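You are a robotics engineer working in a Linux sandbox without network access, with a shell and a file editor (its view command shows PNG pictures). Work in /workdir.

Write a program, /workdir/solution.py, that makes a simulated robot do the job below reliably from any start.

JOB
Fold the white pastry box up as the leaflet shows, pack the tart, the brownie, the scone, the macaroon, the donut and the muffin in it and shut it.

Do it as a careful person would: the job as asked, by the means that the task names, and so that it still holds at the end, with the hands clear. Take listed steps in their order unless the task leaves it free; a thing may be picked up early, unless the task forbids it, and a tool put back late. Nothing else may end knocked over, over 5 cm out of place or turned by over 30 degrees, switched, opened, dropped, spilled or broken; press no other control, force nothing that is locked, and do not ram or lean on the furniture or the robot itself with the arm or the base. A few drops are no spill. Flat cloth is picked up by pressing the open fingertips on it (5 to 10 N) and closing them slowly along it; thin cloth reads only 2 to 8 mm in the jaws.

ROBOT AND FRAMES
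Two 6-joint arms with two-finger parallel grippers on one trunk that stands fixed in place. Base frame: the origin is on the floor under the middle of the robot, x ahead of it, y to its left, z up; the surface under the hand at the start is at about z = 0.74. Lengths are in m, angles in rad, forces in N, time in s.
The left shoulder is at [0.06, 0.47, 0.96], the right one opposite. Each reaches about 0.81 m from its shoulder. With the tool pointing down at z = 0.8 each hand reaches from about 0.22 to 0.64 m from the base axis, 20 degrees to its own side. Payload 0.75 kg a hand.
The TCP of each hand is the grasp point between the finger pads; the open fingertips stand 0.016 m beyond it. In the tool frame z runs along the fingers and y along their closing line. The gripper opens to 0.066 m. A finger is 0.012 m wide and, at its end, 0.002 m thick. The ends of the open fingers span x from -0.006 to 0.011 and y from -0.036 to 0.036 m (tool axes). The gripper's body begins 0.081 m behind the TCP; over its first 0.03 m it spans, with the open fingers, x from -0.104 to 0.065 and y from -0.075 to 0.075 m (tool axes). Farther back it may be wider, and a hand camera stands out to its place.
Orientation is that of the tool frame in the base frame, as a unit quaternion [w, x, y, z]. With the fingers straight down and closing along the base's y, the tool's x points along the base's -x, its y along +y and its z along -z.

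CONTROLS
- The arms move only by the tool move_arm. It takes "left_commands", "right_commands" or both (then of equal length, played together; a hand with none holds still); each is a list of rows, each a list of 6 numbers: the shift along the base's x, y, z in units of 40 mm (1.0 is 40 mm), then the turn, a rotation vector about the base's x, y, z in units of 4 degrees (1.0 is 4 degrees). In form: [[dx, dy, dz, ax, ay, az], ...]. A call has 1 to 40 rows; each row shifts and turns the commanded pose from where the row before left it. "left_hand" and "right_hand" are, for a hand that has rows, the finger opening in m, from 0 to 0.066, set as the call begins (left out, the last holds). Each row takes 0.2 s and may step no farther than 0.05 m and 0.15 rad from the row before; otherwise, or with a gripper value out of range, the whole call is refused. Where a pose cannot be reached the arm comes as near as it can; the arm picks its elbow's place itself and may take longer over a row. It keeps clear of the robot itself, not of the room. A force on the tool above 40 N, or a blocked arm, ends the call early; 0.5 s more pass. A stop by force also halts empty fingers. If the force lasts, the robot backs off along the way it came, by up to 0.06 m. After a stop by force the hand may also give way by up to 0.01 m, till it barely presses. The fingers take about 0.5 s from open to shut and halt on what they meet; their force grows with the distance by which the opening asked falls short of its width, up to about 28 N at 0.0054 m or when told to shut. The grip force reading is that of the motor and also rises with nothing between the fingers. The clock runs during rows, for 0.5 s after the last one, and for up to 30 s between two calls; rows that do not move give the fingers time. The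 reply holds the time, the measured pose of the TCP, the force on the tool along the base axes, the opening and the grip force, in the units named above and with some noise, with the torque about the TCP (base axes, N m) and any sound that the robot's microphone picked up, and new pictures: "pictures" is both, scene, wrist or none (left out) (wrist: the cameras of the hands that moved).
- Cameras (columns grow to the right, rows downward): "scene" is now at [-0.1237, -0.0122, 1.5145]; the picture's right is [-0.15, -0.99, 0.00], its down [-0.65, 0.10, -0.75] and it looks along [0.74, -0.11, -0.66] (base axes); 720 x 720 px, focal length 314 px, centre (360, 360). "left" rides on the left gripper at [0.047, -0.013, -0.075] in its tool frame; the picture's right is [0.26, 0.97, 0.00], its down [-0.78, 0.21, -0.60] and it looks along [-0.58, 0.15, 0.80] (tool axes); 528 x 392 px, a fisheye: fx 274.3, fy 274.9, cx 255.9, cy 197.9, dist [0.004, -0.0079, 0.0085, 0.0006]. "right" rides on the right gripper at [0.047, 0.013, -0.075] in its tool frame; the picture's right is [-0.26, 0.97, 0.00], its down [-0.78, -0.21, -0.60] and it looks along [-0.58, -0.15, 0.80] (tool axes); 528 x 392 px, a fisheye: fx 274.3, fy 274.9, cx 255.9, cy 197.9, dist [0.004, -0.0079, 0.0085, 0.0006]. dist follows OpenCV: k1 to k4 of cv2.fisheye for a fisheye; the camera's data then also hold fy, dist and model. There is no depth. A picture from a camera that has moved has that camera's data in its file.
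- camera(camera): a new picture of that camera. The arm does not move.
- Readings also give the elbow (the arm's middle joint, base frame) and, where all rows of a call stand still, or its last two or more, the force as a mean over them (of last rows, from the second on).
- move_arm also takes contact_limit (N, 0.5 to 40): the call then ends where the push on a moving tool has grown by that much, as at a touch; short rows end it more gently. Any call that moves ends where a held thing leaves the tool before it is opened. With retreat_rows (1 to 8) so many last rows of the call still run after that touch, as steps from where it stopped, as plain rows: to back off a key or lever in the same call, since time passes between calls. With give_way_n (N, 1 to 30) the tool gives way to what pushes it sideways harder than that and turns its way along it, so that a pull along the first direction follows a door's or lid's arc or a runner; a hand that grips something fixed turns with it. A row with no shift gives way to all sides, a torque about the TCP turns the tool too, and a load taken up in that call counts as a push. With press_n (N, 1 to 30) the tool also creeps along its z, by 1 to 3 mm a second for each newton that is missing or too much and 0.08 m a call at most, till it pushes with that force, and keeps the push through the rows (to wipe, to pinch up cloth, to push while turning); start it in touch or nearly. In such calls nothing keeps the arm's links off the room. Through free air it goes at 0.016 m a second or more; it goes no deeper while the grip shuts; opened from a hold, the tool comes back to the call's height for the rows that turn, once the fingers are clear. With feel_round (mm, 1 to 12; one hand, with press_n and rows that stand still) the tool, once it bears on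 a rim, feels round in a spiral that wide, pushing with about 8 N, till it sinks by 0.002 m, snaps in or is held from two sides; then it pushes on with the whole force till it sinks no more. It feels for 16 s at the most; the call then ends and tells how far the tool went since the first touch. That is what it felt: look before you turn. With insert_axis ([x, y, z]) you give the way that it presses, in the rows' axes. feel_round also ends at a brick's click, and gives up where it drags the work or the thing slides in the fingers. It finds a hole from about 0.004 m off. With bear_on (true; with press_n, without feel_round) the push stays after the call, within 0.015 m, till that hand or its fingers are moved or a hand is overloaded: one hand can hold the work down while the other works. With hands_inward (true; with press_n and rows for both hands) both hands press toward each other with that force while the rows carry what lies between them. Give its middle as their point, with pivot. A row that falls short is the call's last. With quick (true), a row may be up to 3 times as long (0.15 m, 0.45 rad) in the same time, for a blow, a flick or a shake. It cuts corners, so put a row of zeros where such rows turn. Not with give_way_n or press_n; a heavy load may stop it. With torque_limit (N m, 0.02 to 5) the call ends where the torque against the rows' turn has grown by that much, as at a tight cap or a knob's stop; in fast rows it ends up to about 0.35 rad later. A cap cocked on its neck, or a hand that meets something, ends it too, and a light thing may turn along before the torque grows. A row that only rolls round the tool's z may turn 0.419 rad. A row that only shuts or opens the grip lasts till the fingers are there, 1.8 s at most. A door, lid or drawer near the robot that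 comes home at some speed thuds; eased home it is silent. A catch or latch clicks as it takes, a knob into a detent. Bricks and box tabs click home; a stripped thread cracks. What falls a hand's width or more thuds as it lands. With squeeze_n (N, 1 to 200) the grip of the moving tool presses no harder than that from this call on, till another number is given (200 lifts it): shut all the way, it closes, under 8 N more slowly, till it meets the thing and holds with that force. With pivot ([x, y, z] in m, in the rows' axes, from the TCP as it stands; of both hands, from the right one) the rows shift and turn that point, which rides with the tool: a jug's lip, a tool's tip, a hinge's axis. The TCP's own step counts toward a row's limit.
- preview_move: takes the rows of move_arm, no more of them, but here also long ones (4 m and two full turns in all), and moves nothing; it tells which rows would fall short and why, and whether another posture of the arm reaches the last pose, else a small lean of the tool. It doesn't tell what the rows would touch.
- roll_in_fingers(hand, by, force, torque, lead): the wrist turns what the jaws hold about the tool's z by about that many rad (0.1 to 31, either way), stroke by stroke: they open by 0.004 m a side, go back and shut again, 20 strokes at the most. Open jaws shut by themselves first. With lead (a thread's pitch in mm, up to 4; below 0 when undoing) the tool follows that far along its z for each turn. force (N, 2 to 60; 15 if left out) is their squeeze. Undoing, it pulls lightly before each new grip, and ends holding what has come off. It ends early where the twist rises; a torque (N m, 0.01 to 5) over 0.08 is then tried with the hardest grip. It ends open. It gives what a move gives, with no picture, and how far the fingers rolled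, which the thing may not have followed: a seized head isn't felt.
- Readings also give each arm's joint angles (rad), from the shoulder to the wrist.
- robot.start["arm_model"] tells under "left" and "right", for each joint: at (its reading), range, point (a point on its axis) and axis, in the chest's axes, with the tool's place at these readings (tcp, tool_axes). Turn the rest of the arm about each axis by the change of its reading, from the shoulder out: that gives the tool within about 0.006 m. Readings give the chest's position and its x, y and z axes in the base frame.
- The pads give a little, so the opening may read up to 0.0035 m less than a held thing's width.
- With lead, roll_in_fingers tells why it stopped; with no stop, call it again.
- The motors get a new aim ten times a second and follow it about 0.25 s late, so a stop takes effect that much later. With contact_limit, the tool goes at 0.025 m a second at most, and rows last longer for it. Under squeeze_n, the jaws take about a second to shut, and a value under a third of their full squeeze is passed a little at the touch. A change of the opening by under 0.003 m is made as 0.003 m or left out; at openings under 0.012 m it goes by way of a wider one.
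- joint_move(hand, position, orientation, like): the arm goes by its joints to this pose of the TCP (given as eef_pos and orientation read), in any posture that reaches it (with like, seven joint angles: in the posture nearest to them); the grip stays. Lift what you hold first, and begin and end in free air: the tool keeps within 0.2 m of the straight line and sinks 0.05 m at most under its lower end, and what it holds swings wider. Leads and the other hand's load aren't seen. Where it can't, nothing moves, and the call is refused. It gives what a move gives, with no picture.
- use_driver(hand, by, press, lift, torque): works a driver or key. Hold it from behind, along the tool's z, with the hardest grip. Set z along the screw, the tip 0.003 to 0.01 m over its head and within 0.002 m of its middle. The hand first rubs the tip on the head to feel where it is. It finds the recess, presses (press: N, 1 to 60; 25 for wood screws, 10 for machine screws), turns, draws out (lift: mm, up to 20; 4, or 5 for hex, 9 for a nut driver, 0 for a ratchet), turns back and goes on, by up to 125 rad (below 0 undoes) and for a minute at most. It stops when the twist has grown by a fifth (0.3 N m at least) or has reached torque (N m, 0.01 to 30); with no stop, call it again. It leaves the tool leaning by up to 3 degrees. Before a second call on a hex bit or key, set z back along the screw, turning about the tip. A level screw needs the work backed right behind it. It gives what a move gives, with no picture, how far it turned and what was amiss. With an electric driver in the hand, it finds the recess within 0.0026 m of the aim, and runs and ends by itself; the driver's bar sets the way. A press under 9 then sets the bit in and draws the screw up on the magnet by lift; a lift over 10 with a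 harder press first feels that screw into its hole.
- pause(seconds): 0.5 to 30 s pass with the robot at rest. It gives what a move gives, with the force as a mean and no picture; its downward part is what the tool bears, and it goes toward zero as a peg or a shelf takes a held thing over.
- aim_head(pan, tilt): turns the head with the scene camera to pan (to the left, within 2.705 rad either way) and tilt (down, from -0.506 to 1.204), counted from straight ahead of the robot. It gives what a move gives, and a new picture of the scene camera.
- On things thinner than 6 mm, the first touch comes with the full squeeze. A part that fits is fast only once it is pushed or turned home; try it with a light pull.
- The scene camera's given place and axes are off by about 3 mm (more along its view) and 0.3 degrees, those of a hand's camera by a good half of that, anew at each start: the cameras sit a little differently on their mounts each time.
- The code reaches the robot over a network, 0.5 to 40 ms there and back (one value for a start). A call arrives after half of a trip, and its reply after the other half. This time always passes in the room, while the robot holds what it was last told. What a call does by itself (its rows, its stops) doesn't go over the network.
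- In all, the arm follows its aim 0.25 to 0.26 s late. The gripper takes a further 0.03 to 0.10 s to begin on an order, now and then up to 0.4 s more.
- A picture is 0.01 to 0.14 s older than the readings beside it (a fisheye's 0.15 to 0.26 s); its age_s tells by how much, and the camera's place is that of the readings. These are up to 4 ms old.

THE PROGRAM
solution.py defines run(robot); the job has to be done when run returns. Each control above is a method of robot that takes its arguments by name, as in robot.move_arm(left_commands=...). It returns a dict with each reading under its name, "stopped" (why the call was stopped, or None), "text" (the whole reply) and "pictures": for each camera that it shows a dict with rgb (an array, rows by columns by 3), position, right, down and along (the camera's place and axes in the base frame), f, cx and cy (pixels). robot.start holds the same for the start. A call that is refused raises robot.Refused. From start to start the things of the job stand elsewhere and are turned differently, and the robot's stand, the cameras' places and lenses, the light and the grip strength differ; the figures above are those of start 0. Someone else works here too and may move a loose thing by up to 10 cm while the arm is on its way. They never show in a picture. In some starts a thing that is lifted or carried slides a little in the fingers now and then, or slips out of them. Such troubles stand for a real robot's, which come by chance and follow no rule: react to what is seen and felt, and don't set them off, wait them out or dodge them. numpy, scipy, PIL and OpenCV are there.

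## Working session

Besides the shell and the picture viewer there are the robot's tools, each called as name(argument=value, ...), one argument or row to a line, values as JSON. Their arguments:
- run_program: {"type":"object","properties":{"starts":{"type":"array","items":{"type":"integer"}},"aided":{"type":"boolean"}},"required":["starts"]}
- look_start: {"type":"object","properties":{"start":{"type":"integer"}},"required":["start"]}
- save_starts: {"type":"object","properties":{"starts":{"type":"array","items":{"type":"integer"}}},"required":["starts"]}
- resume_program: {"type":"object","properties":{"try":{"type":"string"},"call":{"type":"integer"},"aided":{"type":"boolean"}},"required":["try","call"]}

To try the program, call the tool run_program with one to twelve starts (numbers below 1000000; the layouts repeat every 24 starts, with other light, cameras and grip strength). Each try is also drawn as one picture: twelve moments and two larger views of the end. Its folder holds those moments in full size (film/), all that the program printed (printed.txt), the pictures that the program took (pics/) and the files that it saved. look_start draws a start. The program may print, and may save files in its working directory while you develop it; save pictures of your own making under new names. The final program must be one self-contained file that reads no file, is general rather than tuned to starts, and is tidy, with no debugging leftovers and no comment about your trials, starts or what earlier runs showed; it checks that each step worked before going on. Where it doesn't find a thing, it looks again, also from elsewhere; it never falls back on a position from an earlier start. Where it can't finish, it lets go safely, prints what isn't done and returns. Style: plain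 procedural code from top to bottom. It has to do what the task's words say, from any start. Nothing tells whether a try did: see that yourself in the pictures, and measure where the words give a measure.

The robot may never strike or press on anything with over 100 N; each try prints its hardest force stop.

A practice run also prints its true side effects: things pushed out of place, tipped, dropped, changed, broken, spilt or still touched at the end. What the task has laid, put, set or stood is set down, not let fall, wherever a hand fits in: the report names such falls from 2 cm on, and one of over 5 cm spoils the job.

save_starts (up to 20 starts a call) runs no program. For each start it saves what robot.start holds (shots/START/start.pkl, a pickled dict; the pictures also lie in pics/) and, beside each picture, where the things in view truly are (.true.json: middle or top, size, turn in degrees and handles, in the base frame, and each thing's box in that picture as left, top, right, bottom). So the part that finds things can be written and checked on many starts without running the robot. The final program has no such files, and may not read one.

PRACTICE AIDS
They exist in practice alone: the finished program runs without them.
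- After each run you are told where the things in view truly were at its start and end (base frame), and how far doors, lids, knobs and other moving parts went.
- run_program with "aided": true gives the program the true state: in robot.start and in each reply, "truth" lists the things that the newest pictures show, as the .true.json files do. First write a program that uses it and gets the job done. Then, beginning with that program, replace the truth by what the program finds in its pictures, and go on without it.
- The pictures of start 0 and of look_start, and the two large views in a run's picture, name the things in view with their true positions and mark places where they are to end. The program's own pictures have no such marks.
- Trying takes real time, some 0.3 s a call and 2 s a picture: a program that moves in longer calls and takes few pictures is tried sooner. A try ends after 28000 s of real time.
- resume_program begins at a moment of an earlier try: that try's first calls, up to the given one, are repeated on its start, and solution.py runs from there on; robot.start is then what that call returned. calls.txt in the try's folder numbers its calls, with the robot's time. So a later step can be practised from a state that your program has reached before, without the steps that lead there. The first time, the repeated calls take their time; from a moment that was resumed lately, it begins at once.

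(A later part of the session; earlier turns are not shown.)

```bash
cd /workdir; cat dev/p9_pack.py
```

```text
# ---------------------------------------------------------------- finding the pastries

PASTRY_COUNT = 6
SLOTS = [(x, y) for y in (0.068, 0.006, -0.056) for x in (-0.042, 0.042)]


def view_pose(hand, place, swing, lean, height):
    """The hand's camera looks at a place on the table from this height."""
    heading = outward_heading(hand, place) + np.radians(swing)
    way = about_z(heading)[:, 0]
    camera = np.r_[place[:2], TABLE] + height * (UP - way * np.tan(np.radians(26 + lean)))
    return tip_pose(camera, tool_axes(heading, way, lean), state['mount'][hand][0])


def view_need(hand, place, swing, lean, height):
    return need(hand, product((swing, 0.6 * swing, 0.2 * swing), range(lean, lean + 41, 10)),
                lambda *option: [view_pose(hand, place, *option, height)],
                lambda turned, leaning: abs(turned - swing) / 40 + (leaning - lean) / 40, OPEN, standing_card())


def view_from(hands, place, swing, lean, height):
    """A picture of a place by the hand that gets there best, or None."""
    needs = [view_need(hand, place, swing, lean, height) for hand in hands]
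    wanted = min(needs, key=lambda entry: weigh(entry, state['x'][BOX])[1])
    hand, option = wanted['hand'], choose(wanted)
    if option is None:
        return None
    rest(other(hand))
    travel(hand, view_pose(hand, place, *option, height), 0.09, grip={hand: OPEN}, look=True)
    return make_view(state['reply'], hand)


def is_near(place, places, distance):
    return any(np.linalg.norm(np.subtract(place[:2], there[:2])) < distance for there in places)


def see_pastries(view, middles, span=0.032):
    """The pastries that a hand's picture shows round these places, the clearest first."""
    place_camera(view, state['x'])
    matches, found = [], []
    for middle in middles:
        places, score, turned = match_pastries(view, middle, (span, span), 0.001, 0.02)
        best = np.unravel_index(score.argmax(), score.shape)
        matches.append({'at': places[best].copy(), 'turn': turned[best], 'score': score[best]})
    for match in sorted(matches, key=lambda entry: -entry['score']):
        if match['score'] > 0.6 and not is_near(match['at'], places_of(found), 0.038):
            found.append(match)
    return found


def is_in_box(place):
    return np.abs(in_box(place)[:2]).max() < SIDE_X


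def inspect(place, offsets):
    """Have a hand look round a place; pastries that were not known yet join the loose ones."""
    view = view_from(HANDS, place, 0, 0, 0.17 + max(offsets) / 2)
    for pastry in [] if view is None else see_pastries(view, [place + [x, y, 0] for x, y in product(offsets, offsets)]):
        known = places_of(state['loose']) + [box_point(*slot) for slot in state['packed']]
        if not is_near(pastry['at'], known, 0.04) and within_table(pastry['at']) > 0 and gap_to_leaflet(pastry['at']) > 0.02:
            state['loose'].append(pastry)


def missing_pastries():
    return PASTRY_COUNT - len(state['packed']) - len(state['loose'])


def find_pastries():
    """Look from above for the pastries that are not packed; a hand looks closer at doubtful places."""
    for hand in HANDS:
        rest(hand)
    known, state['loose'] = state['loose'], []
    spotted = spot_pastries(look_over(), missing_pastries() + 3)
    spotted = [entry for entry in spotted if not is_near(entry['at'], [box_point(*slot) for slot in state['packed']], 0.06)]
    for entry in spotted:
        if missing_pastries() and entry['score'] > (0.45 if is_near(entry['at'], places_of(known), 0.015) else 0.68):
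            state['loose'].append(entry)
    for place in places_of(known + spotted):
        if missing_pastries() > 0 and not is_near(place, places_of(state['loose']), 0.04) and not is_near(place, state['empty'], 0.02):
            inspect(place, (0.0,))
            if not is_near(place, places_of(state['loose']), 0.04):
                state['empty'].append(place)


def search_table():
    """Go over the table with the hands' cameras till a pastry turns up."""
    for x, y in product((0.3, 0.46, 0.62), (-0.05, -0.21, -0.37, 0.11, 0.27)):
        place = np.array([x, y, TABLE])
        if not state['loose'] and within_table(place) > -0.05 and not is_in_box(place):
            inspect(place, (-0.055, 0.0, 0.055))


def count_packed():
    """Look into the box. A pastry that lies where the wings or the flap come down counts as loose."""
    view = view_from(HANDS, box_point(0, 0), 0, -15, 0.22)
    if view is not None:
        found = see_pastries(view, [box_point(x, y) for x, y in product((-0.055, 0.0, 0.055), repeat=2)])
        state['loose'], state['packed'] = [pastry for pastry in state['loose'] if not is_in_box(pastry['at'])], []
        for pastry in found:
            note_place(pastry)


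def note_place(pastry):
    x, y, _ = in_box(pastry['at'])
    if abs(x) < 0.062 and -0.067 < y < 0.085:
        state['packed'].append((x, y))
    else:
        state['loose'].append(pastry)


# ---------------------------------------------------------------- carrying the pastries
# A grip is a place, a heading and a lean of the hand. The lean is kept while carrying, so the pastry stays level.

GRIP = np.array([0.003, 0.0, 0.0])
GRIP_HEIGHT, CARD_TOP, SOFT_SQUEEZE = 0.02, 0.0027, 3
LEANS = (0, 10, 20, 30, 40, 50)
TOO_HARD = 6


def pastry_pose(place, heading, lean, height=GRIP_HEIGHT):
    return tip_pose([place[0], place[1], TABLE + height], tool_axes(heading, about_z(heading)[:, 0], lean), GRIP)


def hover_pose(*grip):
    tcp, tool = pastry_pose(*grip)
    return tcp - 0.075 * tool[:, 2], tool


def grip_need(hand, grips, dislike, opening=OPEN):
    return need(hand, grips, lambda *grip: [pastry_pose(*grip), pastry_pose(*grip, 0.09)], dislike, opening,
                joined(standing_card(), packed_pastries()))


def best_grip(wanted):
    trouble, blocked = troubles(wanted, state['x'][BOX])
    cost = cost_of(trouble, 1.1) + wanted['dislike'] + TOO_HARD * blocked.any(1)
    return cost.min(), wanted['options'][cost.argmin()]


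def swing_of(hand, place, heading):
    return wrap(heading - outward_heading(hand, place))


def pick_need(hand, pastry, lean):
    headings = outward_heading(hand, pastry['at']) + np.radians(np.arange(-90, 91, 15))
    if np.isfinite(pastry['turn']):
        headings = pastry['turn'] + np.arange(4) * np.pi / 2
    return grip_need(hand, [(pastry['at'], heading, lean) for heading in headings],
                     lambda place, heading, _: 0.3 * swing_of(hand, place, heading) ** 2 + (lean / 70) ** 2)


def slot_need(hand, slot, leans):
    headings = [side + swing for side in (90, -90) for swing in (0, 12, -12, 24, -24)]
    return grip_need(hand, [(box_point(*slot), box_heading(heading), lean) for heading in headings for lean in leans],
                     lambda _, heading, lean: 3 * np.cos(heading - box_heading(0)) ** 2 + ((lean - leans[0]) / 50) ** 2, 0.058)


def spot_need(hand, spots, lean):
    """Ways to set a pastry down on the table; the spots map to how little each is liked."""
    return grip_need(hand, [(spot, outward_heading(hand, spot) + swing, lean) for spot in spots for swing in (0, 0.6, -0.6)],
                     lambda spot, heading, _: spots[spot] + 0.3 * swing_of(hand, spot, heading) ** 2)


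def plan_carry(pastry, target_need):
    """The cost, the hand and the two grips of the best way to take a pastry to where `target_need(hand, lean)` wants it."""
    plans, loose = [(np.inf, None, None, None)], state['loose']
    state['loose'] = [entry for entry in loose if entry is not pastry]
    for hand, lean in product(HANDS, LEANS):
        cost, start = best_grip(pick_need(hand, pastry, lean))
        if cost < TOO_HARD:
            more, end = best_grip(target_need(hand, lean))
            plans.append((cost + more if more < TOO_HARD else np.inf, hand, start, end))
    state['loose'] = loose
    return min(plans, key=lambda plan: plan[0])


def carry_poses(hand, start, end, height):
    """A straight way for a pastry that is held `height` over its foot: low, but over the others and over the walls."""
    card, poses, lifts = standing_card(), [], []
    first, last = np.array(start[0][:2]), np.array(end[0][:2])
    for share in np.linspace(0, 1, int(np.linalg.norm(last - first) / 0.02) + 2):
        place = first + share * (last - first)
        swing = (1 - share) * swing_of(hand, *start[:2]) + share * swing_of(hand, *end[:2])
        poses.append(pastry_pose(place, outward_heading(hand, place) + swing, start[2], height))
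        below = card[0][np.linalg.norm(card[0][:, :2] - place, axis=1) < 0.038, 2] - TABLE
        options = max(0.042, below.max(initial=0) + 0.014) + np.arange(0, 0.1, 0.012)
        gaps = gap_between(arm_balls(hand, *stacked([(poses[-1][0] + lift * UP, poses[-1][1]) for lift in options]), OPEN), card)
        lifts.append(options[np.minimum(gaps, 0.006).argmax()])
    return [(tcp + max(lifts[max(k - 1, 0):k + 2]) * UP, tool) for k, (tcp, tool) in enumerate(poses)]


def base_height(place):
    return CARD_TOP if lies_on_card(np.r_[place[:2], TABLE + PASTRY_MIDDLE]) else 0.0


def set_down(hand, grip, height):
    """Lower the held pastry onto its place, let go and look at it."""
    tcp, tool = pastry_pose(*grip, height + base_height(grip[0]) + 0.0005)
    move({hand: [(tcp + 0.012 * UP, tool)]}, step=0.012)
    move({hand: [(tcp, tool)]}, step=0.004, wait=1, touching=(hand,))
    check_jaws(hand, 'the pastry', 0.03, 0.062)
    state['arm'][hand]['holds'] = None
    set_jaws(hand, min(jaws(hand)[0] + 0.01, OPEN))
    move({hand: [(tcp + 0.035 * UP, tool)]}, step=0.008)
    move({hand: [hover_pose(*grip)]}, grip={hand: OPEN}, wait=1, look=True)
    return see_pastries(make_view(state['reply'], hand), [grip[0]])


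def carry_pastry(pastry, target_need):
    """Look at a pastry, take it gently and set it down where it is wanted. Returns it as it is seen there."""
    for number in range(3):
        cost, hand, start, end = plan_carry(pastry, target_need)
        if not np.isfinite(cost):
            raise Mishap('no hand can carry the pastry')
        if number and distance_to(hand, hover_pose(*start)) < 0.03:
            break
        rest(other(hand))
        travel(hand, hover_pose(*start), grip={hand: OPEN}, squeeze_n=200, wait=1, look=True)
        seen = see_pastries(make_view(state['reply'], hand), [pastry['at']])
        if not seen:
            state['loose'] = [entry for entry in state['loose'] if entry is not pastry]
            raise Mishap('the pastry is not where it was')
        pastry.update(seen[0])
    else:
        raise Mishap('the pastry does not keep still in the pictures')
    tcp, tool = pastry_pose(*start, GRIP_HEIGHT + base_height(start[0]))
    move({hand: [(tcp - 0.045 * tool[:, 2], tool)]}, step=0.012)
    move({hand: [(tcp, tool)]}, step=0.007, wait=1)
    set_jaws(hand, 0.0, SOFT_SQUEEZE, 8)
    check_jaws(hand, 'the pastry', 0.03, 0.062)
    height = tip_now(hand, GRIP)[2] - TABLE - base_height(start[0])
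    state['loose'] = [entry for entry in state['loose'] if entry is not pastry]
    state['arm'][hand]['holds'] = 'pastry'
    try:
        move({hand: carry_poses(hand, start, end, height)}, step=0.02, degrees=6)
        check_jaws(hand, 'the pastry', 0.03, 0.062)
        seen = set_down(hand, end, height)
    except Mishap:
        if state['arm'][hand]['holds'] and jaws(hand)[0] > 0.03 and jaws(hand)[1] > 1:
            here = (tip_now(hand, GRIP), end[1], end[2])
            move({hand: carry_poses(hand, here, start, height)}, step=0.012)
            set_down(hand, start, height)
        raise
    if not seen:
        raise Mishap('the pastry is not where it was set down')
    return seen[0]


def free_spots():
    """Places on the table that are clear of the box and of the leaflet."""
    spots = np.array([(x, y, TABLE) for x in np.arange(0.26, 0.65, 0.022) for y in np.arange(-0.42, 0.22, 0.022)])
    spots = spots[(within_table(spots) > 0.04) & (gap_to_leaflet(spots) > 0.06)]
    return spots[~swept_places(np.tile(state['x'][BOX], (1, 3, 1)), spots, 0.012)[0]]


def set_aside(pastries, spots, hindering, home):
    """Take one of these pastries to a spot near `home` where it does not hinder, or at least a good way toward
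    `home`, from where the other hand can go on. Returns whether that was possible."""
    away = np.linalg.norm(spots[:, :2] - home, axis=1)
    for hinders, pastry in product((False, True), sorted(pastries, key=lambda entry: np.linalg.norm(entry['at'][:2] - home))):
        others = np.array([entry['at'] for entry in state['loose'] if entry is not pastry] + [(9.0, 9.0, 0.0)])
        room = np.linalg.norm(spots[:, None, :2] - others[:, :2], axis=-1).min(1)
        useful = away < np.linalg.norm(pastry['at'][:2] - home) - 0.08 if hinders else ~hindering
        dislike = 3 * away + np.clip((0.085 - room) / 0.03, 0, None)
        liked = {tuple(spots[k, :2]): dislike[k] for k in np.flatnonzero(useful & (room > 0.064))}
        if liked and np.isfinite(plan_carry(pastry, lambda hand, lean: spot_need(hand, liked, lean))[0]):
            placed = carry_pastry(pastry, lambda hand, lean: spot_need(hand, liked, lean))
            state['loose'].append(placed)
            return True
    return False


def free_slot():
    """The first slot that is still free, or else the roomiest place in the box."""
    places = np.array(SLOTS + list(product(np.linspace(-0.05, 0.05, 11), np.linspace(-0.058, 0.072, 14))))
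    taken = np.array(state['packed'] + [in_box(entry['at'])[:2] for entry in state['loose']] + [(9.0, 9.0)])
    return tuple(places[np.minimum(np.linalg.norm(places[:, None] - taken, axis=-1).min(1), 0.054).argmax()])


def pack_one():
    """Pack the next pastry. One that no hand can take straight to the box is first brought nearer."""
    if not state['loose']:
        count_packed()
        find_pastries()
        search_table()
    if len(state['packed']) >= PASTRY_COUNT:
        return
    if not state['loose']:
        raise Mishap('a pastry cannot be found')
    slot, order = free_slot(), sorted(state['loose'], key=lambda entry: np.linalg.norm(in_box(entry['at'])))
    for pastry in order:
        if np.isfinite(plan_carry(pastry, lambda hand, lean: slot_need(hand, slot, [lean]))[0]):
            try:
                return note_place(carry_pastry(pastry, lambda hand, lean: slot_need(hand, slot, [lean])))
            except Mishap:
                let_go()
                count_packed()
                find_pastries()
                raise
    spots = free_spots()
    if not set_aside(order, spots, np.ones(len(spots), bool), (0.34, -0.04)):
        raise Mishap('no hand can take a pastry to the box')


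def pack_needs():
    return [slot_need('right', slot, LEANS[:4]) for slot in SLOTS[:2] + SLOTS[-2:]] + shut_needs()


# ---------------------------------------------------------------- the job

CHECK_VIEWS = {'left': ((0.08, -10, -10, 0.26), (-0.05, -45, 15, 0.2), (0.0, 35, -10, 0.2), (0.12, 20, 5, 0.2)),
               'right': ((-0.08, 20, 15, 0.24), (-0.1, -20, 25, 0.19), (-0.12, 45, 25, 0.18))}


def survey():
    """Find the blank and the table's edges; then each hand looks at the blank to learn where it truly is."""
    for hand in HANDS:
        fix_aim(hand)
    move({hand: [rest_pose(hand)] for hand in HANDS}, step=0.04)
    for pan, tilt in ((0.1, 0.55), (0.3, 0.7), (-0.1, 0.7)):
        view = make_view(take_reply(dict(state['reply'], **state['robot'].aim_head(pan=pan, tilt=tilt))), 'scene')
        reset(BOX, find_blank(view)[0], [0.02, 0.02, 0.05])
        count, share = fit_view(view, (4, 3, 2, 2))
        if count > 80 and share > 0.55:
            break
    else:
        raise Mishap('the blank is not in sight')
    accept(view)
    find_room(view)
    for hand in HANDS:
        learnt = 0
        for y, swing, lean, height in CHECK_VIEWS[hand]:
            view = view_from([hand], box_point(0, y), swing, lean, height)
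            if view is not None:
                look_over(0.0005)
                if fit_view(view, (12, 8, 5, 3, 2), None if learnt else rough_aim(view))[1] > 0.45:
                    accept(view)
                    learnt += 1
        if learnt < 2:
            raise Mishap(f'the {hand} hand cannot make out the blank')


def let_go():
    """Both hands leave what they hold or bear on, and rise clear of it."""
    for hand in HANDS:
        arm = state['arm'][hand]
        for _ in range(3):
            try:
                holds, arm['holds'] = arm['holds'], None
                if holds == 'box':
                    tip_box(0)
                if arm['opening'] < 0.02:
                    set_jaws(hand, min(jaws(hand)[0] + 0.024, OPEN))
                if is_pressing(hand):
                    lift_off(hand)
                points = card_points()
                if gap_between(standing_arm(hand), (points, np.zeros(len(points)))) < 0.025:
                    draw_back(hand, 0.05, touching=(hand,))
                if not np.allclose(raised(arm['goal'], 0.06)[0], arm['goal'][0]):
                    move({hand: [raised(arm['goal'], 0.07)]})
                break
            except Mishap as mishap:
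                print(f'while letting go: {mishap}')


def attempt(what, step, *arguments):
    for number in range(4):
        try:
            if number:
                let_go()
                look_over()
            return step(*arguments)
        except (Mishap, state['robot'].Refused) as mishap:
            print(f'{what}: {mishap}')
    raise GiveUp(what)


def do_job():
    attempt('finding the box', survey)
    attempt('making room for the walls', lambda: make_room(wall_needs()))
    for name in SIDES:
        attempt('lifting the side walls', lift_side, name)
    for name in SIDES:
        attempt('folding up the side walls', fold_side, name)
    for name in EARS:
        attempt('folding in the ears', fold_ear, name)
    for name in EARS[::-3]:
        attempt('pressing in the back ears', squeeze_ear, name)
    attempt('making room for the front wall', lambda: make_room(raise_needs() + roll_needs()))
    attempt('raising the front wall', raise_front)
    attempt('rolling the front wall', roll_front)
    attempt('making room for the lid', lambda: make_room(lid_needs(), True))
    for name in WINGS + ('flap',):
        attempt('folding up the wings and the flap', fold_rim, name)
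    for name in WINGS:
        attempt('pressing in the wings', flatten_wing, name)
    attempt('raising the back wall', raise_back)
    attempt('making room for packing', lambda: make_room(pack_needs(), True))
    for _ in range(3 * PASTRY_COUNT):
        if len(state['packed']) < PASTRY_COUNT:
            attempt('packing the pastries', pack_one)
    if len(state['packed']) < PASTRY_COUNT:
        raise GiveUp('packing the pastries')
    attempt('shutting the lid', shut_lid)


def run(robot):
    start_estimate()
    start_arms(robot)
    state.update({'mount': {hand: find_mount(make_view(robot.start, hand)) for hand in HANDS},
                  'edges': [], 'leaflet': None, 'loose': [], 'packed': [], 'empty': []})
    try:
        do_job()
        print('The box is folded, packed and shut.')
    except GiveUp as step:
        print(f'Not done: {step}, and all that follows it.')
    let_go()
    for hand in HANDS:
        try:
            rest(hand)
        except (Mishap, robot.Refused) as mishap:
            print(f'The {hand} hand stays where it is: {mishap}')
```

```bash
cd /workdir; cat dev/dbg.py; grep -n "^def " dev/p2_model.py dev/p3_room.py
```

```text
import pickle, time
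np.set_printoptions(linewidth=200, precision=1, suppress=True)
LOG = []
def parts(r):
    out=[]
    for t in r.get('truth',[]):
        n=t['name'].replace('white pastry box','').strip().replace('left ','-').replace('right ','+').replace(' wall','').replace('lid ','')
        if 'now' in t and abs(t['now'])>0.5: out.append(f"{n}={t['now']:.0f}")
        elif n=='': out.append(f"BOX{t['centre']} {t['yaw']:.0f} t{t['tilt']}")
    return ' | '.join(out)
_take=take_reply
def take_reply(reply):
    _take(reply); state['calls']=state.get('calls',0)+1
    if reply.get('pictures'): LOG.append((state['calls'],state.get('tag',''),reply,state['x'].copy(),state['cov'].copy()))
    extra=[l for l in reply['text'].split('\n') if l and not l.startswith(('left_','right_','chest','head','time','left joints','right joints','stops so far','taken'))]
    if extra: print('  !!',state['calls'],[e[:150] for e in extra])
    return reply
def say(tag,hand,point=TIP):
    a=state['arm'][hand]; p,R=pose_now(hand); g=a['goal']; r=state['reply']
    print(state['calls'],tag,hand[0],'tip',in_box(p+R@point)*1000,'err',(p+R@point-g[0]-g[1]@point)@about_z(state['x'][BOX[2]])*1000,np.degrees(rotvec(R@g[1].T)),'F',np.array(r[hand+'_ft_force']).round(),'w%.1f/%.0f'%(r[hand+'_grip_width']*1000,r[hand+'_finger_force']),parts(r) if r.get('pictures') else '')
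def dump():
    pickle.dump((LOG,state['mount']),open('log.pkl','wb'))
def save_state():
    s={k:v for k,v in state.items() if k not in('robot','reply','views')}
    pickle.dump(s,open('state_%d.pkl'%state['calls'],'wb'))
def view_pose(hand,target,heading,lean,height):
    way=np.array([np.cos(heading),np.sin(heading),0]); tool=tool_axes(heading,way,lean)
    down=np.radians(26+lean)
    cam=np.array([target[0],target[1],TABLE+height])-way*height*np.tan(down)
    return cam-tool@state['mount'][hand][0],tool
def setup(robot):
    start_estimate(); start_arms(robot); state['calls']=0
    V={c:make_view(robot.start,c) for c in robot.start['pictures']}
    state['mount']={h:find_mount(V[h]) for h in HANDS}
    pose,sc=find_blank(V['scene']); reset(BOX,pose,[0.02,0.02,0.05])
    fit_view(V['scene'],(4,3,2,2)); accept(V['scene'])
    fit_view(V['left'],(12,8,5,3,2),rough_aim(V['left'])); accept(V['left'])
    for h in HANDS: fix_aim(h)
    for hand,looks in (('left',((0,0.1,-60,-10,0.26),(0,-0.05,-100,15,0.2),(0,0.05,0,-20,0.2),(0.0,0.2,20,0,0.2))),('right',((0,-0.08,80,15,0.24),(0,-0.1,40,25,0.19),(0,-0.13,110,25,0.17)))):
        for k,(x,y,hd,lean,ht) in enumerate(looks):
            move({hand:[view_pose(hand,box_point(x,y),np.radians(hd),lean,ht)]},look=True)
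            v=make_view(state['reply'],hand)
            f=fit_view(v,(12,8,5,3,2),rough_aim(v) if k==0 else None); accept(v); say('cal %d %.2f'%f,hand)
        print(hand,state['x'][ARM[hand]]*1000,state['x'][BOX]*1000,state['arm'][hand]['trim'].T.ravel()*1000)
CALLS=[]
class Spy:
    def __init__(s,robot): s.r=robot; s.start=robot.start
    def __getattr__(s,name):
        f=getattr(s.r,name)
        def g(**k):
            r=f(**k); CALLS.append((name,k,{a:b for a,b in r.items() if a!='pictures'})); return r
        return g
def dump_calls():
    pickle.dump(CALLS,open('calls.pkl','wb'))
def heights(h):
    p,R=pose_now(h); w=state['reply'][h+'_grip_width']
    return np.array([in_box(p+R@[x,s*w/2,0.016])[2] for s in (1,-1) for x in (-0.001,0.009)])*1000
TRUE_NAMES={'left side':'side-','right side':'side+','left front ear':'front ear-','right front ear':'front ear+','left back ear':'back ear-','right back ear':'back ear+','front wall':'front','wall top':'top','inner wall':'inner','back wall':'back','lid':'lid','left lid wing':'wing-','right lid wing':'wing+','lid flap':'flap'}
def true_box(r):
    T={t['name'].replace('white pastry box','').strip():t for t in r.get('truth',[])}
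    if '' not in T: return None
    b=np.r_[T['']['centre'][:2],np.radians(T['']['yaw'])]
    return b
def follow_truth():
    r=state['reply']; b=true_box(r)
    if b is None: return
    if 'bias' not in state: state['bias']=state['x'][BOX]-b
    state['x'][BOX]=b+state['bias']
    for t in r['truth']:
        n=TRUE_NAMES.get(t['name'].replace('white pastry box','').strip())
        if n: state['x'][CREASE[n]]=np.radians(t['now'])
def load_state(robot,blob):
    import base64
    state.update(pickle.loads(base64.b64decode(blob))); state['robot']=robot; state['reply']=robot.start
    if len(state['x'])<43+len(HINGES):
        state['x']=np.r_[state['x'],0]; state['cov']=np.pad(state['cov'],(0,1)); state['cov'][-1,-1]=0.002**2
def peek(tag=''):
    v=snapshot('scene'); print(state['calls'],tag,parts(state['reply'])); follow_truth(); return v
NAMES={v:k for k,v in TRUE_NAMES.items()}
def ang(name):
    t=[t['now'] for t in state['reply'].get('truth',[]) if t['name'].replace('white pastry box','').strip()==NAMES[name]]
    return t[0] if t else -99
def rep(hand,spot,t):
    h=tip_heights(hand,spot)*1000; w,f=jaws(hand)
    tilt=np.degrees(np.arcsin((h[1]-h[0])/1000/max(w,0.003)).clip(-2,2))
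    return '%s(D%.1f z%.1f/%.1f w%.1f f%.0f%s)'%(t,tip_depth(hand,spot)*1000,h[0],h[1],w*1000,f,' A=%.1f'%ang(spot['name']) if state['reply'].get('pictures') else '')
MIDS={'floor':(0,0),'front':(0,-0.1305),'top':(0,-0.159),'inner':(0,-0.187),'back':(0,0.1305),'lid':(0,0.2575),'flap':(0,0.3805)}
for _s,_t in ((1,'+'),(-1,'-')): MIDS.update({'side'+_t:(_s*0.127,0),'front ear'+_t:(_s*0.127,-0.1315),'back ear'+_t:(_s*0.127,0.131),'wing'+_t:(_s*0.119,0.2575)})
def follow_truth():
    r=state['reply']; b=true_box(r); seen={}
    for t in r.get('truth',[]):
        k=t['name'].replace('white pastry box','').strip(); n='floor' if k=='' else TRUE_NAMES.get(k)
        if n: seen[n]=t['centre']
        if n and n!='floor': state['x'][CREASE[n]]=np.radians(t['now'])
    if b is None: return
    def res(p):
        fr=panel_frames(p,state['x'][CREASES])
        return np.r_[np.concatenate([(fr[n][0]@[*MIDS[n],0]+fr[n][1]-c)[:2] for n,c in seen.items()]),(p[2]-b[2])*0.1]
    b=least_squares(res,b,loss='soft_l1',f_scale=0.001).x
    if 'bias' not in state: state['bias']=state['x'][BOX]-b
    state['x'][BOX]=b+state['bias']
def peek2():
    snapshot('scene'); return state['reply']

def truth_pose(r):
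    b=true_box(r); seen={}; A=state['x'][CREASES].copy()
    for t in r.get('truth',[]):
        k=t['name'].replace('white pastry box','').strip(); n='floor' if k=='' else TRUE_NAMES.get(k)
        if n: seen[n]=t['centre']
        if n and n!='floor': A[HINGES.index(n)]=np.radians(t['now'])
    if b is None: return None,A
    def res(p):
        fr=panel_frames(p,A)
        return np.r_[np.concatenate([(fr[n][0]@[*MIDS[n],0]+fr[n][1]-c)[:2] for n,c in seen.items()]),(p[2]-b[2])*0.1]
    return least_squares(res,b,loss='soft_l1',f_scale=0.001).x,A
def truth_error():
    b,A=truth_pose(state['reply'])
    return None if b is None else (state['x'][BOX]-b)*1000
def see(tag='',moved=0.01):
    v=snapshot('scene'); state['x'][CREASES]=truth_pose(state['reply'])[1]
    loosen(BOX,[moved,moved,4*moved]); f=fit_view(v,(8,5,3,2,2)); accept(v)
    print(state['calls'],tag,parts(state['reply']),'fit %d %.2f'%f,truth_error())
def shift(hand,target):
    target=np.array(target)
    for k in range(3):
        d=np.r_[target[:2]-state['x'][BOX[:2]],0.1*(target[2]-state['x'][BOX[2]])]
        if np.abs(d).max()<0.012: break
        hold(hand,plan_hold(hand,[(0,0),(0,0.03)])[0],10); slide_box(hand,target); lift_off(hand,0.07); see()

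def resync():
    for h in HANDS:
        state['arm'][h]['trim'][:]=0; state['arm'][h]['doubt']=np.tile(np.diag([0.004 ** 2, 0.002 ** 2]), (6, 1, 1)); state['arm'][h]['doubt'][1, 1, 1] = 0.004 ** 2
        forget_aim(h); fix_aim(h)
        g=state['arm'][h]['goal']
        for d in (0.02,0.005,0.02): move({h:[(g[0]+d*UP+[d/2,0,0],g[1])]})

def cheat(bias=(0,0.0065,0.003)):
    snapshot('scene'); b,A=truth_pose(state['reply']); state['x'][CREASES]=A; reset(BOX,b+bias,[0.002,0.002,0.01]); print(state['calls'],'cheat',parts(state['reply']))
dev/p2_model.py:10:def rectangle(half_width, y0, y1):
dev/p2_model.py:14:def build_panels():
dev/p2_model.py:44:def inside_outline(outline, points):
dev/p2_model.py:53:def build_marks(spacing=0.006):
dev/p2_model.py:74:def panel_frames(box, angles):
dev/p2_model.py:87:def place_marks(frames, chosen, key='at'):
dev/p2_model.py:107:def start_estimate():
dev/p2_model.py:115:def loosen(indices, spread):
dev/p2_model.py:119:def reset(indices, value, spread):
dev/p2_model.py:126:def joint_error(hand, q, x):
dev/p2_model.py:132:def true_pose(hand, q, x=None):
dev/p2_model.py:138:def joints_for(hand, tcp, tool, near):
dev/p2_model.py:144:def place_camera(view, x):
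dev/p2_model.py:156:def finger_edges(opening):
dev/p2_model.py:171:def find_mount(view):
dev/p2_model.py:197:def prepare(view):
dev/p2_model.py:213:def hidden_by_box(view, frames, points, margin=0.004):
dev/p2_model.py:225:def backed_by_box(view, frames, points, out):
dev/p2_model.py:231:def measure_marks(view, x, reach):
dev/p2_model.py:259:def fit_view(view, reaches=(8, 5, 3, 2), first=None):
dev/p2_model.py:296:def accept(view):
dev/p2_model.py:301:def edge_field(view, blur):
dev/p2_model.py:310:def rough_aim(view):
dev/p2_model.py:328:def search_box(view, span=0.12, swing=30):
dev/p2_model.py:351:def find_blank(view):
dev/p3_room.py:8:def top_view(view, middle, half_span, cell, height=0.0):
dev/p3_room.py:18:def slopes(image, blur):
dev/p3_room.py:23:def grown(mask, cells):
dev/p3_room.py:27:def strongest_line(places, gradient, angles, cell):
dev/p3_room.py:41:def find_leaflet(places, blue, angles):
dev/p3_room.py:56:def thick(mask, cells):
dev/p3_room.py:61:def find_room(view):
dev/p3_room.py:78:def within_table(places):
dev/p3_room.py:83:def gap_to_leaflet(places):
dev/p3_room.py:94:def pastry_outlines(step):
dev/p3_room.py:106:def match_pastries(view, middle, half_span, cell, contrast):
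dev/p3_room.py:129:def behind_leaflet(view, places):
dev/p3_room.py:135:def spot_pastries(view, count):
```

```bash
cd /workdir; cat dev/p2_model.py
```

```text
# ---------------------------------------------------------------- the box
# Box frame: origin in the middle of the floor, +y toward the lid, z up from the table.
# A panel: parent, a point on its crease, the way it reaches from there, its outline when flat.
# The floor's own angle is the pitch of the box about its front edge.

SIDE_X, EAR_Y, END_Y, WALL = 0.101, 0.102, 0.1045, 0.052
LID_X, LID_START, LID_END = 0.0975, 0.1565, 0.3585


def rectangle(half_width, y0, y1):
    return [(-half_width, y0), (half_width, y0), (half_width, y1), (-half_width, y1)]


def build_panels():
    panels = {
        'floor': ('table', (0, -END_Y), (0, 1), rectangle(SIDE_X, -END_Y, END_Y)),
        'front': ('floor', (0, -END_Y), (0, -1), rectangle(0.1015, -END_Y, -0.1565)),
        'top': ('front', (0, -0.1565), (0, -1), rectangle(0.0995, -0.1565, -0.1612)),
        'inner': ('top', (0, -0.1612), (0, -1), rectangle(0.099, -0.1612, -0.2105)),
        'back': ('floor', (0, END_Y), (0, 1), rectangle(0.1015, END_Y, LID_START)),
        'lid': ('back', (0, LID_START), (0, 1), rectangle(LID_X, LID_START, LID_END)),
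        'flap': ('lid', (0, LID_END), (0, 1), [(-0.095, LID_END), (0.095, LID_END), (0.081, 0.4025), (-0.081, 0.4025)]),
    }
    for s, tag in ((-1, '-'), (1, '+')):
        shapes = {
            'side': ('floor', (SIDE_X, 0), (1, 0), [(SIDE_X, -EAR_Y), (0.153, -EAR_Y), (0.153, EAR_Y), (SIDE_X, EAR_Y)]),
            'front ear': ('side' + tag, (0.127, -EAR_Y), (0, -1),
                          [(0.103, -EAR_Y), (0.153, -EAR_Y), (0.153, -0.14), (0.142, -0.16), (0.103, -0.16)]),
            'back ear': ('side' + tag, (0.127, EAR_Y), (0, 1),
                         [(0.103, EAR_Y), (0.153, EAR_Y), (0.153, 0.138), (0.142, 0.1585), (0.103, 0.1585)]),
            'wing': ('lid', (LID_X, 0.258), (1, 0),
                     [(LID_X, 0.162), (LID_X, 0.353), (0.1405, 0.337), (0.1405, 0.21), (0.125, 0.182), (0.11, 0.167)]),
        }
        for name, (parent, crease, reach, outline) in shapes.items():
            panels[name + tag] = (parent, (s * crease[0], crease[1]), (s * reach[0], reach[1]),
                                  [(s * x, y) for x, y in outline])
    return panels


PANELS = build_panels()
HINGES = [name for name in PANELS if name != 'floor'] + ['floor']


def inside_outline(outline, points):
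    """Whether flat points lie in a convex outline."""
    a = np.array(outline)
    edge = np.roll(a, -1, 0) - a
    rel = points[..., None, :] - a
    cross = edge[:, 0] * rel[..., 1] - edge[:, 1] * rel[..., 0]
    return (cross >= 0).all(-1) | (cross <= 0).all(-1)


def build_marks(spacing=0.006):
    """Points along the panels' outlines: panel, place, direction, outward normal, and the panel
    that lies beyond the point on the flat blank, if there is one."""
    marks = []
    for name, (parent, crease, reach, outline) in PANELS.items():
        corners = np.array(outline)
        for a, b in zip(corners, np.roll(corners, -1, 0)):
            length = np.linalg.norm(b - a)
            along = (b - a) / length
            normal = np.array([along[1], -along[0]])
            normal *= np.sign(normal @ (a - corners.mean(0)))
            for d in np.arange(0.004, length - 0.003, spacing):
                p = a + along * d
                beyond = [n for n in PANELS if n != name and inside_outline(PANELS[n][3], p + normal * 0.004)]
                marks.append((name, p, along, normal, beyond[0] if beyond else ''))
    return {key: np.array([m[i] for m in marks]) for i, key in enumerate(('panel', 'at', 'along', 'out', 'beyond'))}


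MARKS = build_marks()


def panel_frames(box, angles):
    """Rotation and shift of each panel, from the flat blank to the base frame."""
    frames, table = {}, (about_z(box[2]), np.array([box[0], box[1], TABLE + CARD / 2]))
    for name, (parent, crease, reach, _) in PANELS.items():
        angle = angles[HINGES.index(name)]
        axis, pivot = np.array([reach[1], -reach[0], 0.0]), np.array([crease[0], crease[1], 0.0])
        k = np.array([[0, 0, axis[1]], [0, 0, -axis[0]], [-axis[1], axis[0], 0.0]])
        fold = np.eye(3) + np.sin(angle) * k + (1 - np.cos(angle)) * k @ k
        rotation, shift = frames.get(parent, table)
        frames[name] = (rotation @ fold, shift + rotation @ (pivot - fold @ pivot))
    return frames


def place_marks(frames, chosen, key='at'):
    placed = np.zeros((len(chosen), 3))
    names = MARKS['panel'][chosen]
    for name in set(names):
        rotation, shift = frames[name]
        mine = names == name
        placed[mine] = MARKS[key][chosen[mine]] @ rotation[:, :2].T + (shift if key == 'at' else 0)
    return placed


# ---------------------------------------------------------------- what is known, and how well
# One vector holds the arms' joint offsets and camera tilts, the scene camera's error,
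# the box's pose, its crease angles, and the chance error of the picture at hand.

ARM = {'left': np.arange(0, 14), 'right': np.arange(14, 28)}
SCENE, BOX, CHANCE = np.arange(28, 34), np.arange(34, 37), np.arange(37, 43)
CREASE = {name: 43 + i for i, name in enumerate(HINGES)}
CREASES = np.array(list(CREASE.values()))


def start_estimate():
    spread = np.full(43 + len(HINGES), 0.002)
    for hand in HANDS:
        spread[ARM[hand]] = [0.02, 0.015, 0.015, 0.05, 0.05, 0.05] + [0.004] * 3 + [0.0015] * 3 + [0.001, 0.002]
    spread[SCENE] = [0.004] * 3 + [0.006] * 3
    state['x'], state['cov'] = np.zeros(len(spread)), np.diag(spread ** 2)


def loosen(indices, spread):
    state['cov'][indices, indices] += np.square(spread)


def reset(indices, value, spread):
    state['x'][indices] = value
    state['cov'][indices, :] = 0
    state['cov'][:, indices] = 0
    state['cov'][indices, indices] = np.square(spread)


def joint_error(hand, q, x):
    error = x[ARM[hand]][:6].copy()
    error[1:3] += x[ARM[hand]][12:14] * (gravity_torque(hand, q)[1:3] - [6.0, 3.5])
    return error


def true_pose(hand, q, x=None):
    x = state['x'] if x is None else x
    tcp, tool = forward(hand, q + joint_error(hand, q, x))
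    return tcp + x[ARM[hand]][9:12], tool


def joints_for(hand, tcp, tool, near):
    x = state['x']
    q = inverse(hand, tcp - x[ARM[hand]][9:12], tool, near)
    return q - joint_error(hand, q, x)


def place_camera(view, x):
    """Put the view's camera where the estimate x has it."""
    camera = view['camera']
    if camera == 'scene':
        pos, axes = view['given'][0] + x[SCENE[:3]], view['given'][1] @ from_rotvec(x[SCENE[3:]]).T
    else:
        tcp, tool = true_pose(camera, view['joints'][camera], x)
        mount_pos, mount_axes = state['mount'][camera]
        pos, axes = tcp + tool @ mount_pos, mount_axes @ from_rotvec(x[ARM[camera]][6:9]).T @ tool.T
    view['pos'], view['axes'] = pos + x[CHANCE[:3]], axes @ from_rotvec(x[CHANCE[3:]]).T


def finger_edges(opening):
    """Points on the outline of the two fingertips in the tool frame, with direction and outward side."""
    points, along, outward = [], [], []
    for s in (1, -1):
        near, far = np.array([0.0093, s * (opening / 2 - 0.0002), 0.016]), np.array([-0.0009, s * (opening / 2 - 0.0002), 0.016])
        edges = ((near, far, (0, 0, 1), 0.25, 0.75), (near, near + [0.0046, s * 0.0181, -0.03], (1, s, 0), 0.1, 0.7),
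                 (far, far + [-0.0106, s * 0.0028, -0.03], (-1, -s, 0), 0.1, 0.7))
        for a, b, side, first, last in edges:
            for t in np.linspace(first, last, 9):
                points.append(a + t * (b - a))
                along.append(unit(b - a))
                outward.append(side)
    return np.array(points), np.array(along), np.array(outward, float)


def find_mount(view):
    """The hand camera's pose in the tool frame, from where it sees its own open fingertips."""
    hand = view['camera']
    tcp, tool = forward(hand, view['joints'][hand])
    nominal = tool.T @ (view['given'][0] - tcp)
    local = dict(view, pos=nominal, axes=view['given'][1] @ tool)
    grey = cv2.GaussianBlur(np.sqrt(view['rgb'].mean(2)), (0, 0), 0.7)
    points, along, outward = finger_edges(view['opening'][hand])
    shift = np.zeros(3)
    for reach in (14, 9, 5, 3, 2):
        local['pos'] = nominal + shift
        pixels, normals = picture_normals(local, points, along, outward)
        offsets = np.arange(-reach, reach + 0.1, 0.5)
        line = pixels[:, None] + offsets[:, None] * normals[:, None]
        offset, height, good = peak(sample(grey, line + normals[:, None]) - sample(grey, line - normals[:, None]), offsets)
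        good &= height > 1
        seen = pixels + offset[:, None] * normals

        def misfit(s):
            local['pos'] = nominal + s
            return np.r_[((to_pixels(local, points) - seen) * normals).sum(1)[good], s / 0.004]

        shift = least_squares(misfit, shift, loss='cauchy', f_scale=max(0.5, reach / 5), x_scale=0.001).x
    return nominal + shift, local['axes']


def prepare(view):
    """Filtered pictures: card against wood, plain brightness, and where no dark thing is near."""
    if 'card' not in view:
        logs = np.log(view['rgb'] + 8)
        blur = 0.6 if view['camera'] == 'scene' else 0.9
        grey = view['rgb'].mean(2)
        view['card'] = cv2.GaussianBlur(view['rgb'][..., 2] - 0.6 * view['rgb'][..., 0], (0, 0), blur)
        view['grey'] = cv2.GaussianBlur(logs.mean(2), (0, 0), blur)
        view['level'] = np.percentile(grey, 90)
        view['card'] *= 200 / view['level']
        light = (cv2.GaussianBlur(grey, (0, 0), 1) > 0.4 * view['level']).astype(np.uint8)
        view['clear'] = cv2.erode(light, np.ones((3, 3) if view['camera'] == 'scene' else (7, 7)),
                                  borderType=cv2.BORDER_CONSTANT, borderValue=0)
    return view


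def hidden_by_box(view, frames, points, margin=0.004):
    """Whether a panel lies between the camera and each point."""
    hidden = np.zeros(len(points), bool)
    back = view['pos'] - points
    length = np.linalg.norm(back, axis=1)
    for name, (rotation, shift) in frames.items():
        start, way = (points - shift) @ rotation, back @ rotation
        t = -start[:, 2] / np.where(np.abs(way[:, 2]) < 1e-9, 1e-9, way[:, 2])
        hidden |= (t * length > margin) & (t < 1) & inside_outline(PANELS[name][3], start[:, :2] + t[:, None] * way[:, :2])
    return hidden


def backed_by_box(view, frames, points, out):
    """Whether the camera sees more card just outside each edge point."""
    rays = unit(points - view['pos'])
    return hidden_by_box(view, frames, points + 0.4 * rays + 0.008 * (out - rays * (out * rays).sum(1, keepdims=True)), 0.0)


def measure_marks(view, x, reach):
    """Look for the box's edges and creases within `reach` pixels of where x puts them."""
    place_camera(view, x)
    frames = panel_frames(x[BOX], x[CREASES])
    everything = np.arange(len(MARKS['panel']))
    points = place_marks(frames, everything)
    along, out = place_marks(frames, everything, 'along'), place_marks(frames, everything, 'out')
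    pixels, normals = picture_normals(view, points, along, out)
    rays = unit(points - view['pos'])
    usable = (rays @ view['axes'][2] > 0.3) & ~hidden_by_box(view, frames, points)
    child = np.array([n != '' and PANELS[n][0] == p for p, n in zip(MARKS['panel'], MARKS['beyond'])])
    bend = np.array([abs(x[CREASE[n]]) if c else 9.0 for c, n in zip(child, MARKS['beyond'])])
    valley = child & (bend < 0.1) & ~np.isin(MARKS['beyond'], ('top', 'inner', 'front'))
    outline = ~backed_by_box(view, frames, points, out)
    offsets = np.arange(-reach, reach + 0.1, 0.5)
    line = pixels[:, None] + offsets[:, None] * normals[:, None]
    n = normals[:, None]
    step = sample(view['card'], line - n) - sample(view['card'], line + n)
    width = np.clip(0.005 * view['focal'][0] / np.linalg.norm(points - view['pos'], axis=1), 2, 8)[:, None, None]
    dip = np.minimum(sample(view['grey'], line - width * n), sample(view['grey'], line + width * n)) - sample(view['grey'], line)
    scores = np.where(outline[:, None], step / 8, dip / 0.012) * sample(view['clear'], line, 0)
    offset, height, good = peak(scores, offsets)
    wanted = usable & (sample(view['clear'], pixels, 0) > 0) & (outline | (valley & (reach <= 5)))
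    chosen = np.flatnonzero(wanted & good & (height > 1))
    seen = (pixels + offset[:, None] * normals)[chosen]
    return chosen, seen, normals[chosen], np.where(outline, 1.0, 2.0)[chosen], wanted


def fit_view(view, reaches=(8, 5, 3, 2), first=None):
    """Refine the estimate with one picture. Returns which marks were wanted and which were met."""
    prepare(view)
    scene = view['camera'] == 'scene'
    reset(CHANCE, 0, [0.0005] * 3 + [0.001] * 3 if scene else [0.0006] * 3 + [0.002] * 3)
    prior, information = state['x'].copy(), np.linalg.inv(state['cov'])
    x = prior.copy() if first is None else first.copy()
    free = [i for i in CREASES if state['cov'][i, i] > 0.01 ** 2]
    active = np.r_[SCENE if scene else ARM[view['camera']], BOX, CHANCE, free].astype(int)
    for reach in reaches:
        chosen, seen, normals, noise, wanted = measure_marks(view, x, reach)

        def misfit(y):
            place_camera(view, y)
            pixels = to_pixels(view, place_marks(panel_frames(y[BOX], y[CREASES]), chosen))
            return ((pixels - seen) * normals).sum(1) / noise

        residual = misfit(x)
        slope = np.zeros((len(chosen), len(x)))
        for i in active:
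            y = x.copy()
            y[i] += 1e-5
            slope[:, i] = (misfit(y) - residual) / 1e-5
        change = np.zeros(len(x))
        for scale in (max(0.7, reach / 2), max(0.7, reach / 3), max(0.6, reach / 5), max(0.5, reach / 6)):
            weight = 1 / (1 + ((residual + slope @ change) / scale) ** 2) / 2.0 ** 2
            total = information + slope.T @ (slope * weight[:, None])
            change = np.linalg.solve(total, information @ (prior - x) - slope.T @ (weight * residual))
        x = x + change
    met = np.zeros(len(wanted), bool)
    met[chosen[np.abs(misfit(x)) < 1.2]] = True
    place_camera(view, x)
    view['fit'] = (x, np.linalg.inv(total))
    view['wanted'], view['met'] = wanted, met
    return met.sum(), met.sum() / max(wanted.sum(), 1)


def accept(view):
    state['x'], state['cov'] = view['fit'][0].copy(), view['fit'][1].copy()
    state['x'][CHANCE] = 0


def edge_field(view, blur):
    """Gradient of the card picture, blurred, with strong edges capped and dark things left out."""
    card = prepare(view)['card']
    gradient = np.stack([cv2.Sobel(card, cv2.CV_32F, 1, 0), cv2.Sobel(card, cv2.CV_32F, 0, 1)], -1) / 8
    size = np.linalg.norm(gradient, axis=-1, keepdims=True)
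    gradient *= view['clear'][..., None] * np.clip(size - 2, 0, 6) / np.maximum(size, 1e-6) / 6
    return cv2.GaussianBlur(gradient, (0, 0), blur)


def rough_aim(view):
    """Turn a hand camera's view until the blank's outline meets the picture's edges."""
    x = state['x'].copy()
    x[CHANCE] = 0
    place_camera(view, x)
    frames = panel_frames(x[BOX], x[CREASES])
    rim = np.flatnonzero(MARKS['beyond'] == '')
    points = place_marks(frames, rim)
    _, normals = picture_normals(view, points, place_marks(frames, rim, 'along'), place_marks(frames, rim, 'out'))
    field = edge_field(view, 3.5)
    steps = np.radians(np.arange(-9, 9.1, 1.2))
    turns = np.stack(np.meshgrid(steps, steps, steps[1::2]), -1).reshape(-1, 3) @ view['axes']
    pixels = to_pixels(view, view['pos'] + np.einsum('kji,nj->kni', from_rotvec(turns), points - view['pos']))
    score = -(sample(field[..., 0], pixels, 0) * normals[:, 0] + sample(field[..., 1], pixels, 0) * normals[:, 1]).sum(1)
    x[CHANCE[3:]] = turns[score.argmax()]
    return x


def search_box(view, span=0.12, swing=30):
    """The estimate with the box moved to where its outline, as it is folded now, meets the picture best."""
    x = state['x'].copy()
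    x[CHANCE] = 0
    place_camera(view, x)
    frames, everything = panel_frames(x[BOX], x[CREASES]), np.arange(len(MARKS['panel']))
    points, along, out = (place_marks(frames, everything, key) for key in ('at', 'along', 'out'))
    rim = np.flatnonzero(~hidden_by_box(view, frames, points) & ~backed_by_box(view, frames, points, out))[::2]
    field, middle = edge_field(view, 1.6), np.r_[x[BOX[:2]], 0]
    steps = np.arange(-span, span + 0.001, 0.006)
    shifts = np.stack(np.meshgrid(steps, steps, [0.0]), -1).reshape(-1, 3)
    best = (-np.inf, None)
    for yaw in np.radians(np.arange(-swing, swing + 0.1, 2.0)):
        spin = about_z(yaw).T
        turned = middle + (points[rim] - middle) @ spin
        normals = picture_normals(view, turned, along[rim] @ spin, out[rim] @ spin)[1]
        pixels = to_pixels(view, turned + shifts[:, None])
        score = -(sample(field[..., 0], pixels, 0) * normals[:, 0] + sample(field[..., 1], pixels, 0) * normals[:, 1]).sum(1)
        best = max(best, (score.max(), np.r_[shifts[score.argmax(), :2], yaw]), key=lambda b: b[0])
    x[BOX] += best[1]
    return x


def find_blank(view):
    """Search the whole table for the flat blank's outline; returns its pose and the match's score."""
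    cell, low = 0.005, np.array([-0.35, -0.9])
    grid = np.stack(np.meshgrid(np.arange(300), np.arange(400), indexing='ij'), -1) * cell + low
    points = np.dstack([grid, np.full(grid.shape[:2], TABLE)])
    pixels = to_pixels(view, points)
    ahead = (points - view['pos']) @ view['axes'][2] > 0.05
    prepare(view)
    field = edge_field({'card': sample(view['card'], pixels), 'clear': sample(view['clear'], pixels, 0) * ahead}, 1.0)
    rim = MARKS['beyond'] == ''
    best = (-np.inf, None)
    for yaw in np.radians(np.arange(-180, 180, 2.0)):
        rotation = about_z(yaw)[:2, :2]
        cells, normals = np.round(MARKS['at'][rim] @ rotation.T / cell).astype(int), MARKS['out'][rim] @ rotation.T
        score = np.zeros((120, 220), np.float32)
        for (i, j), (nx, ny) in zip(cells[::2] + 90, normals[::2].astype(np.float32)):
            window = field[i:i + 120, j:j + 220]
            score -= window[..., 1] * nx + window[..., 0] * ny
        i, j = np.unravel_index(score.argmax(), score.shape)
        if score[i, j] > best[0]:
            best = (score[i, j], np.r_[grid[i + 90, j + 90], yaw])
    return best[1], best[0]
```

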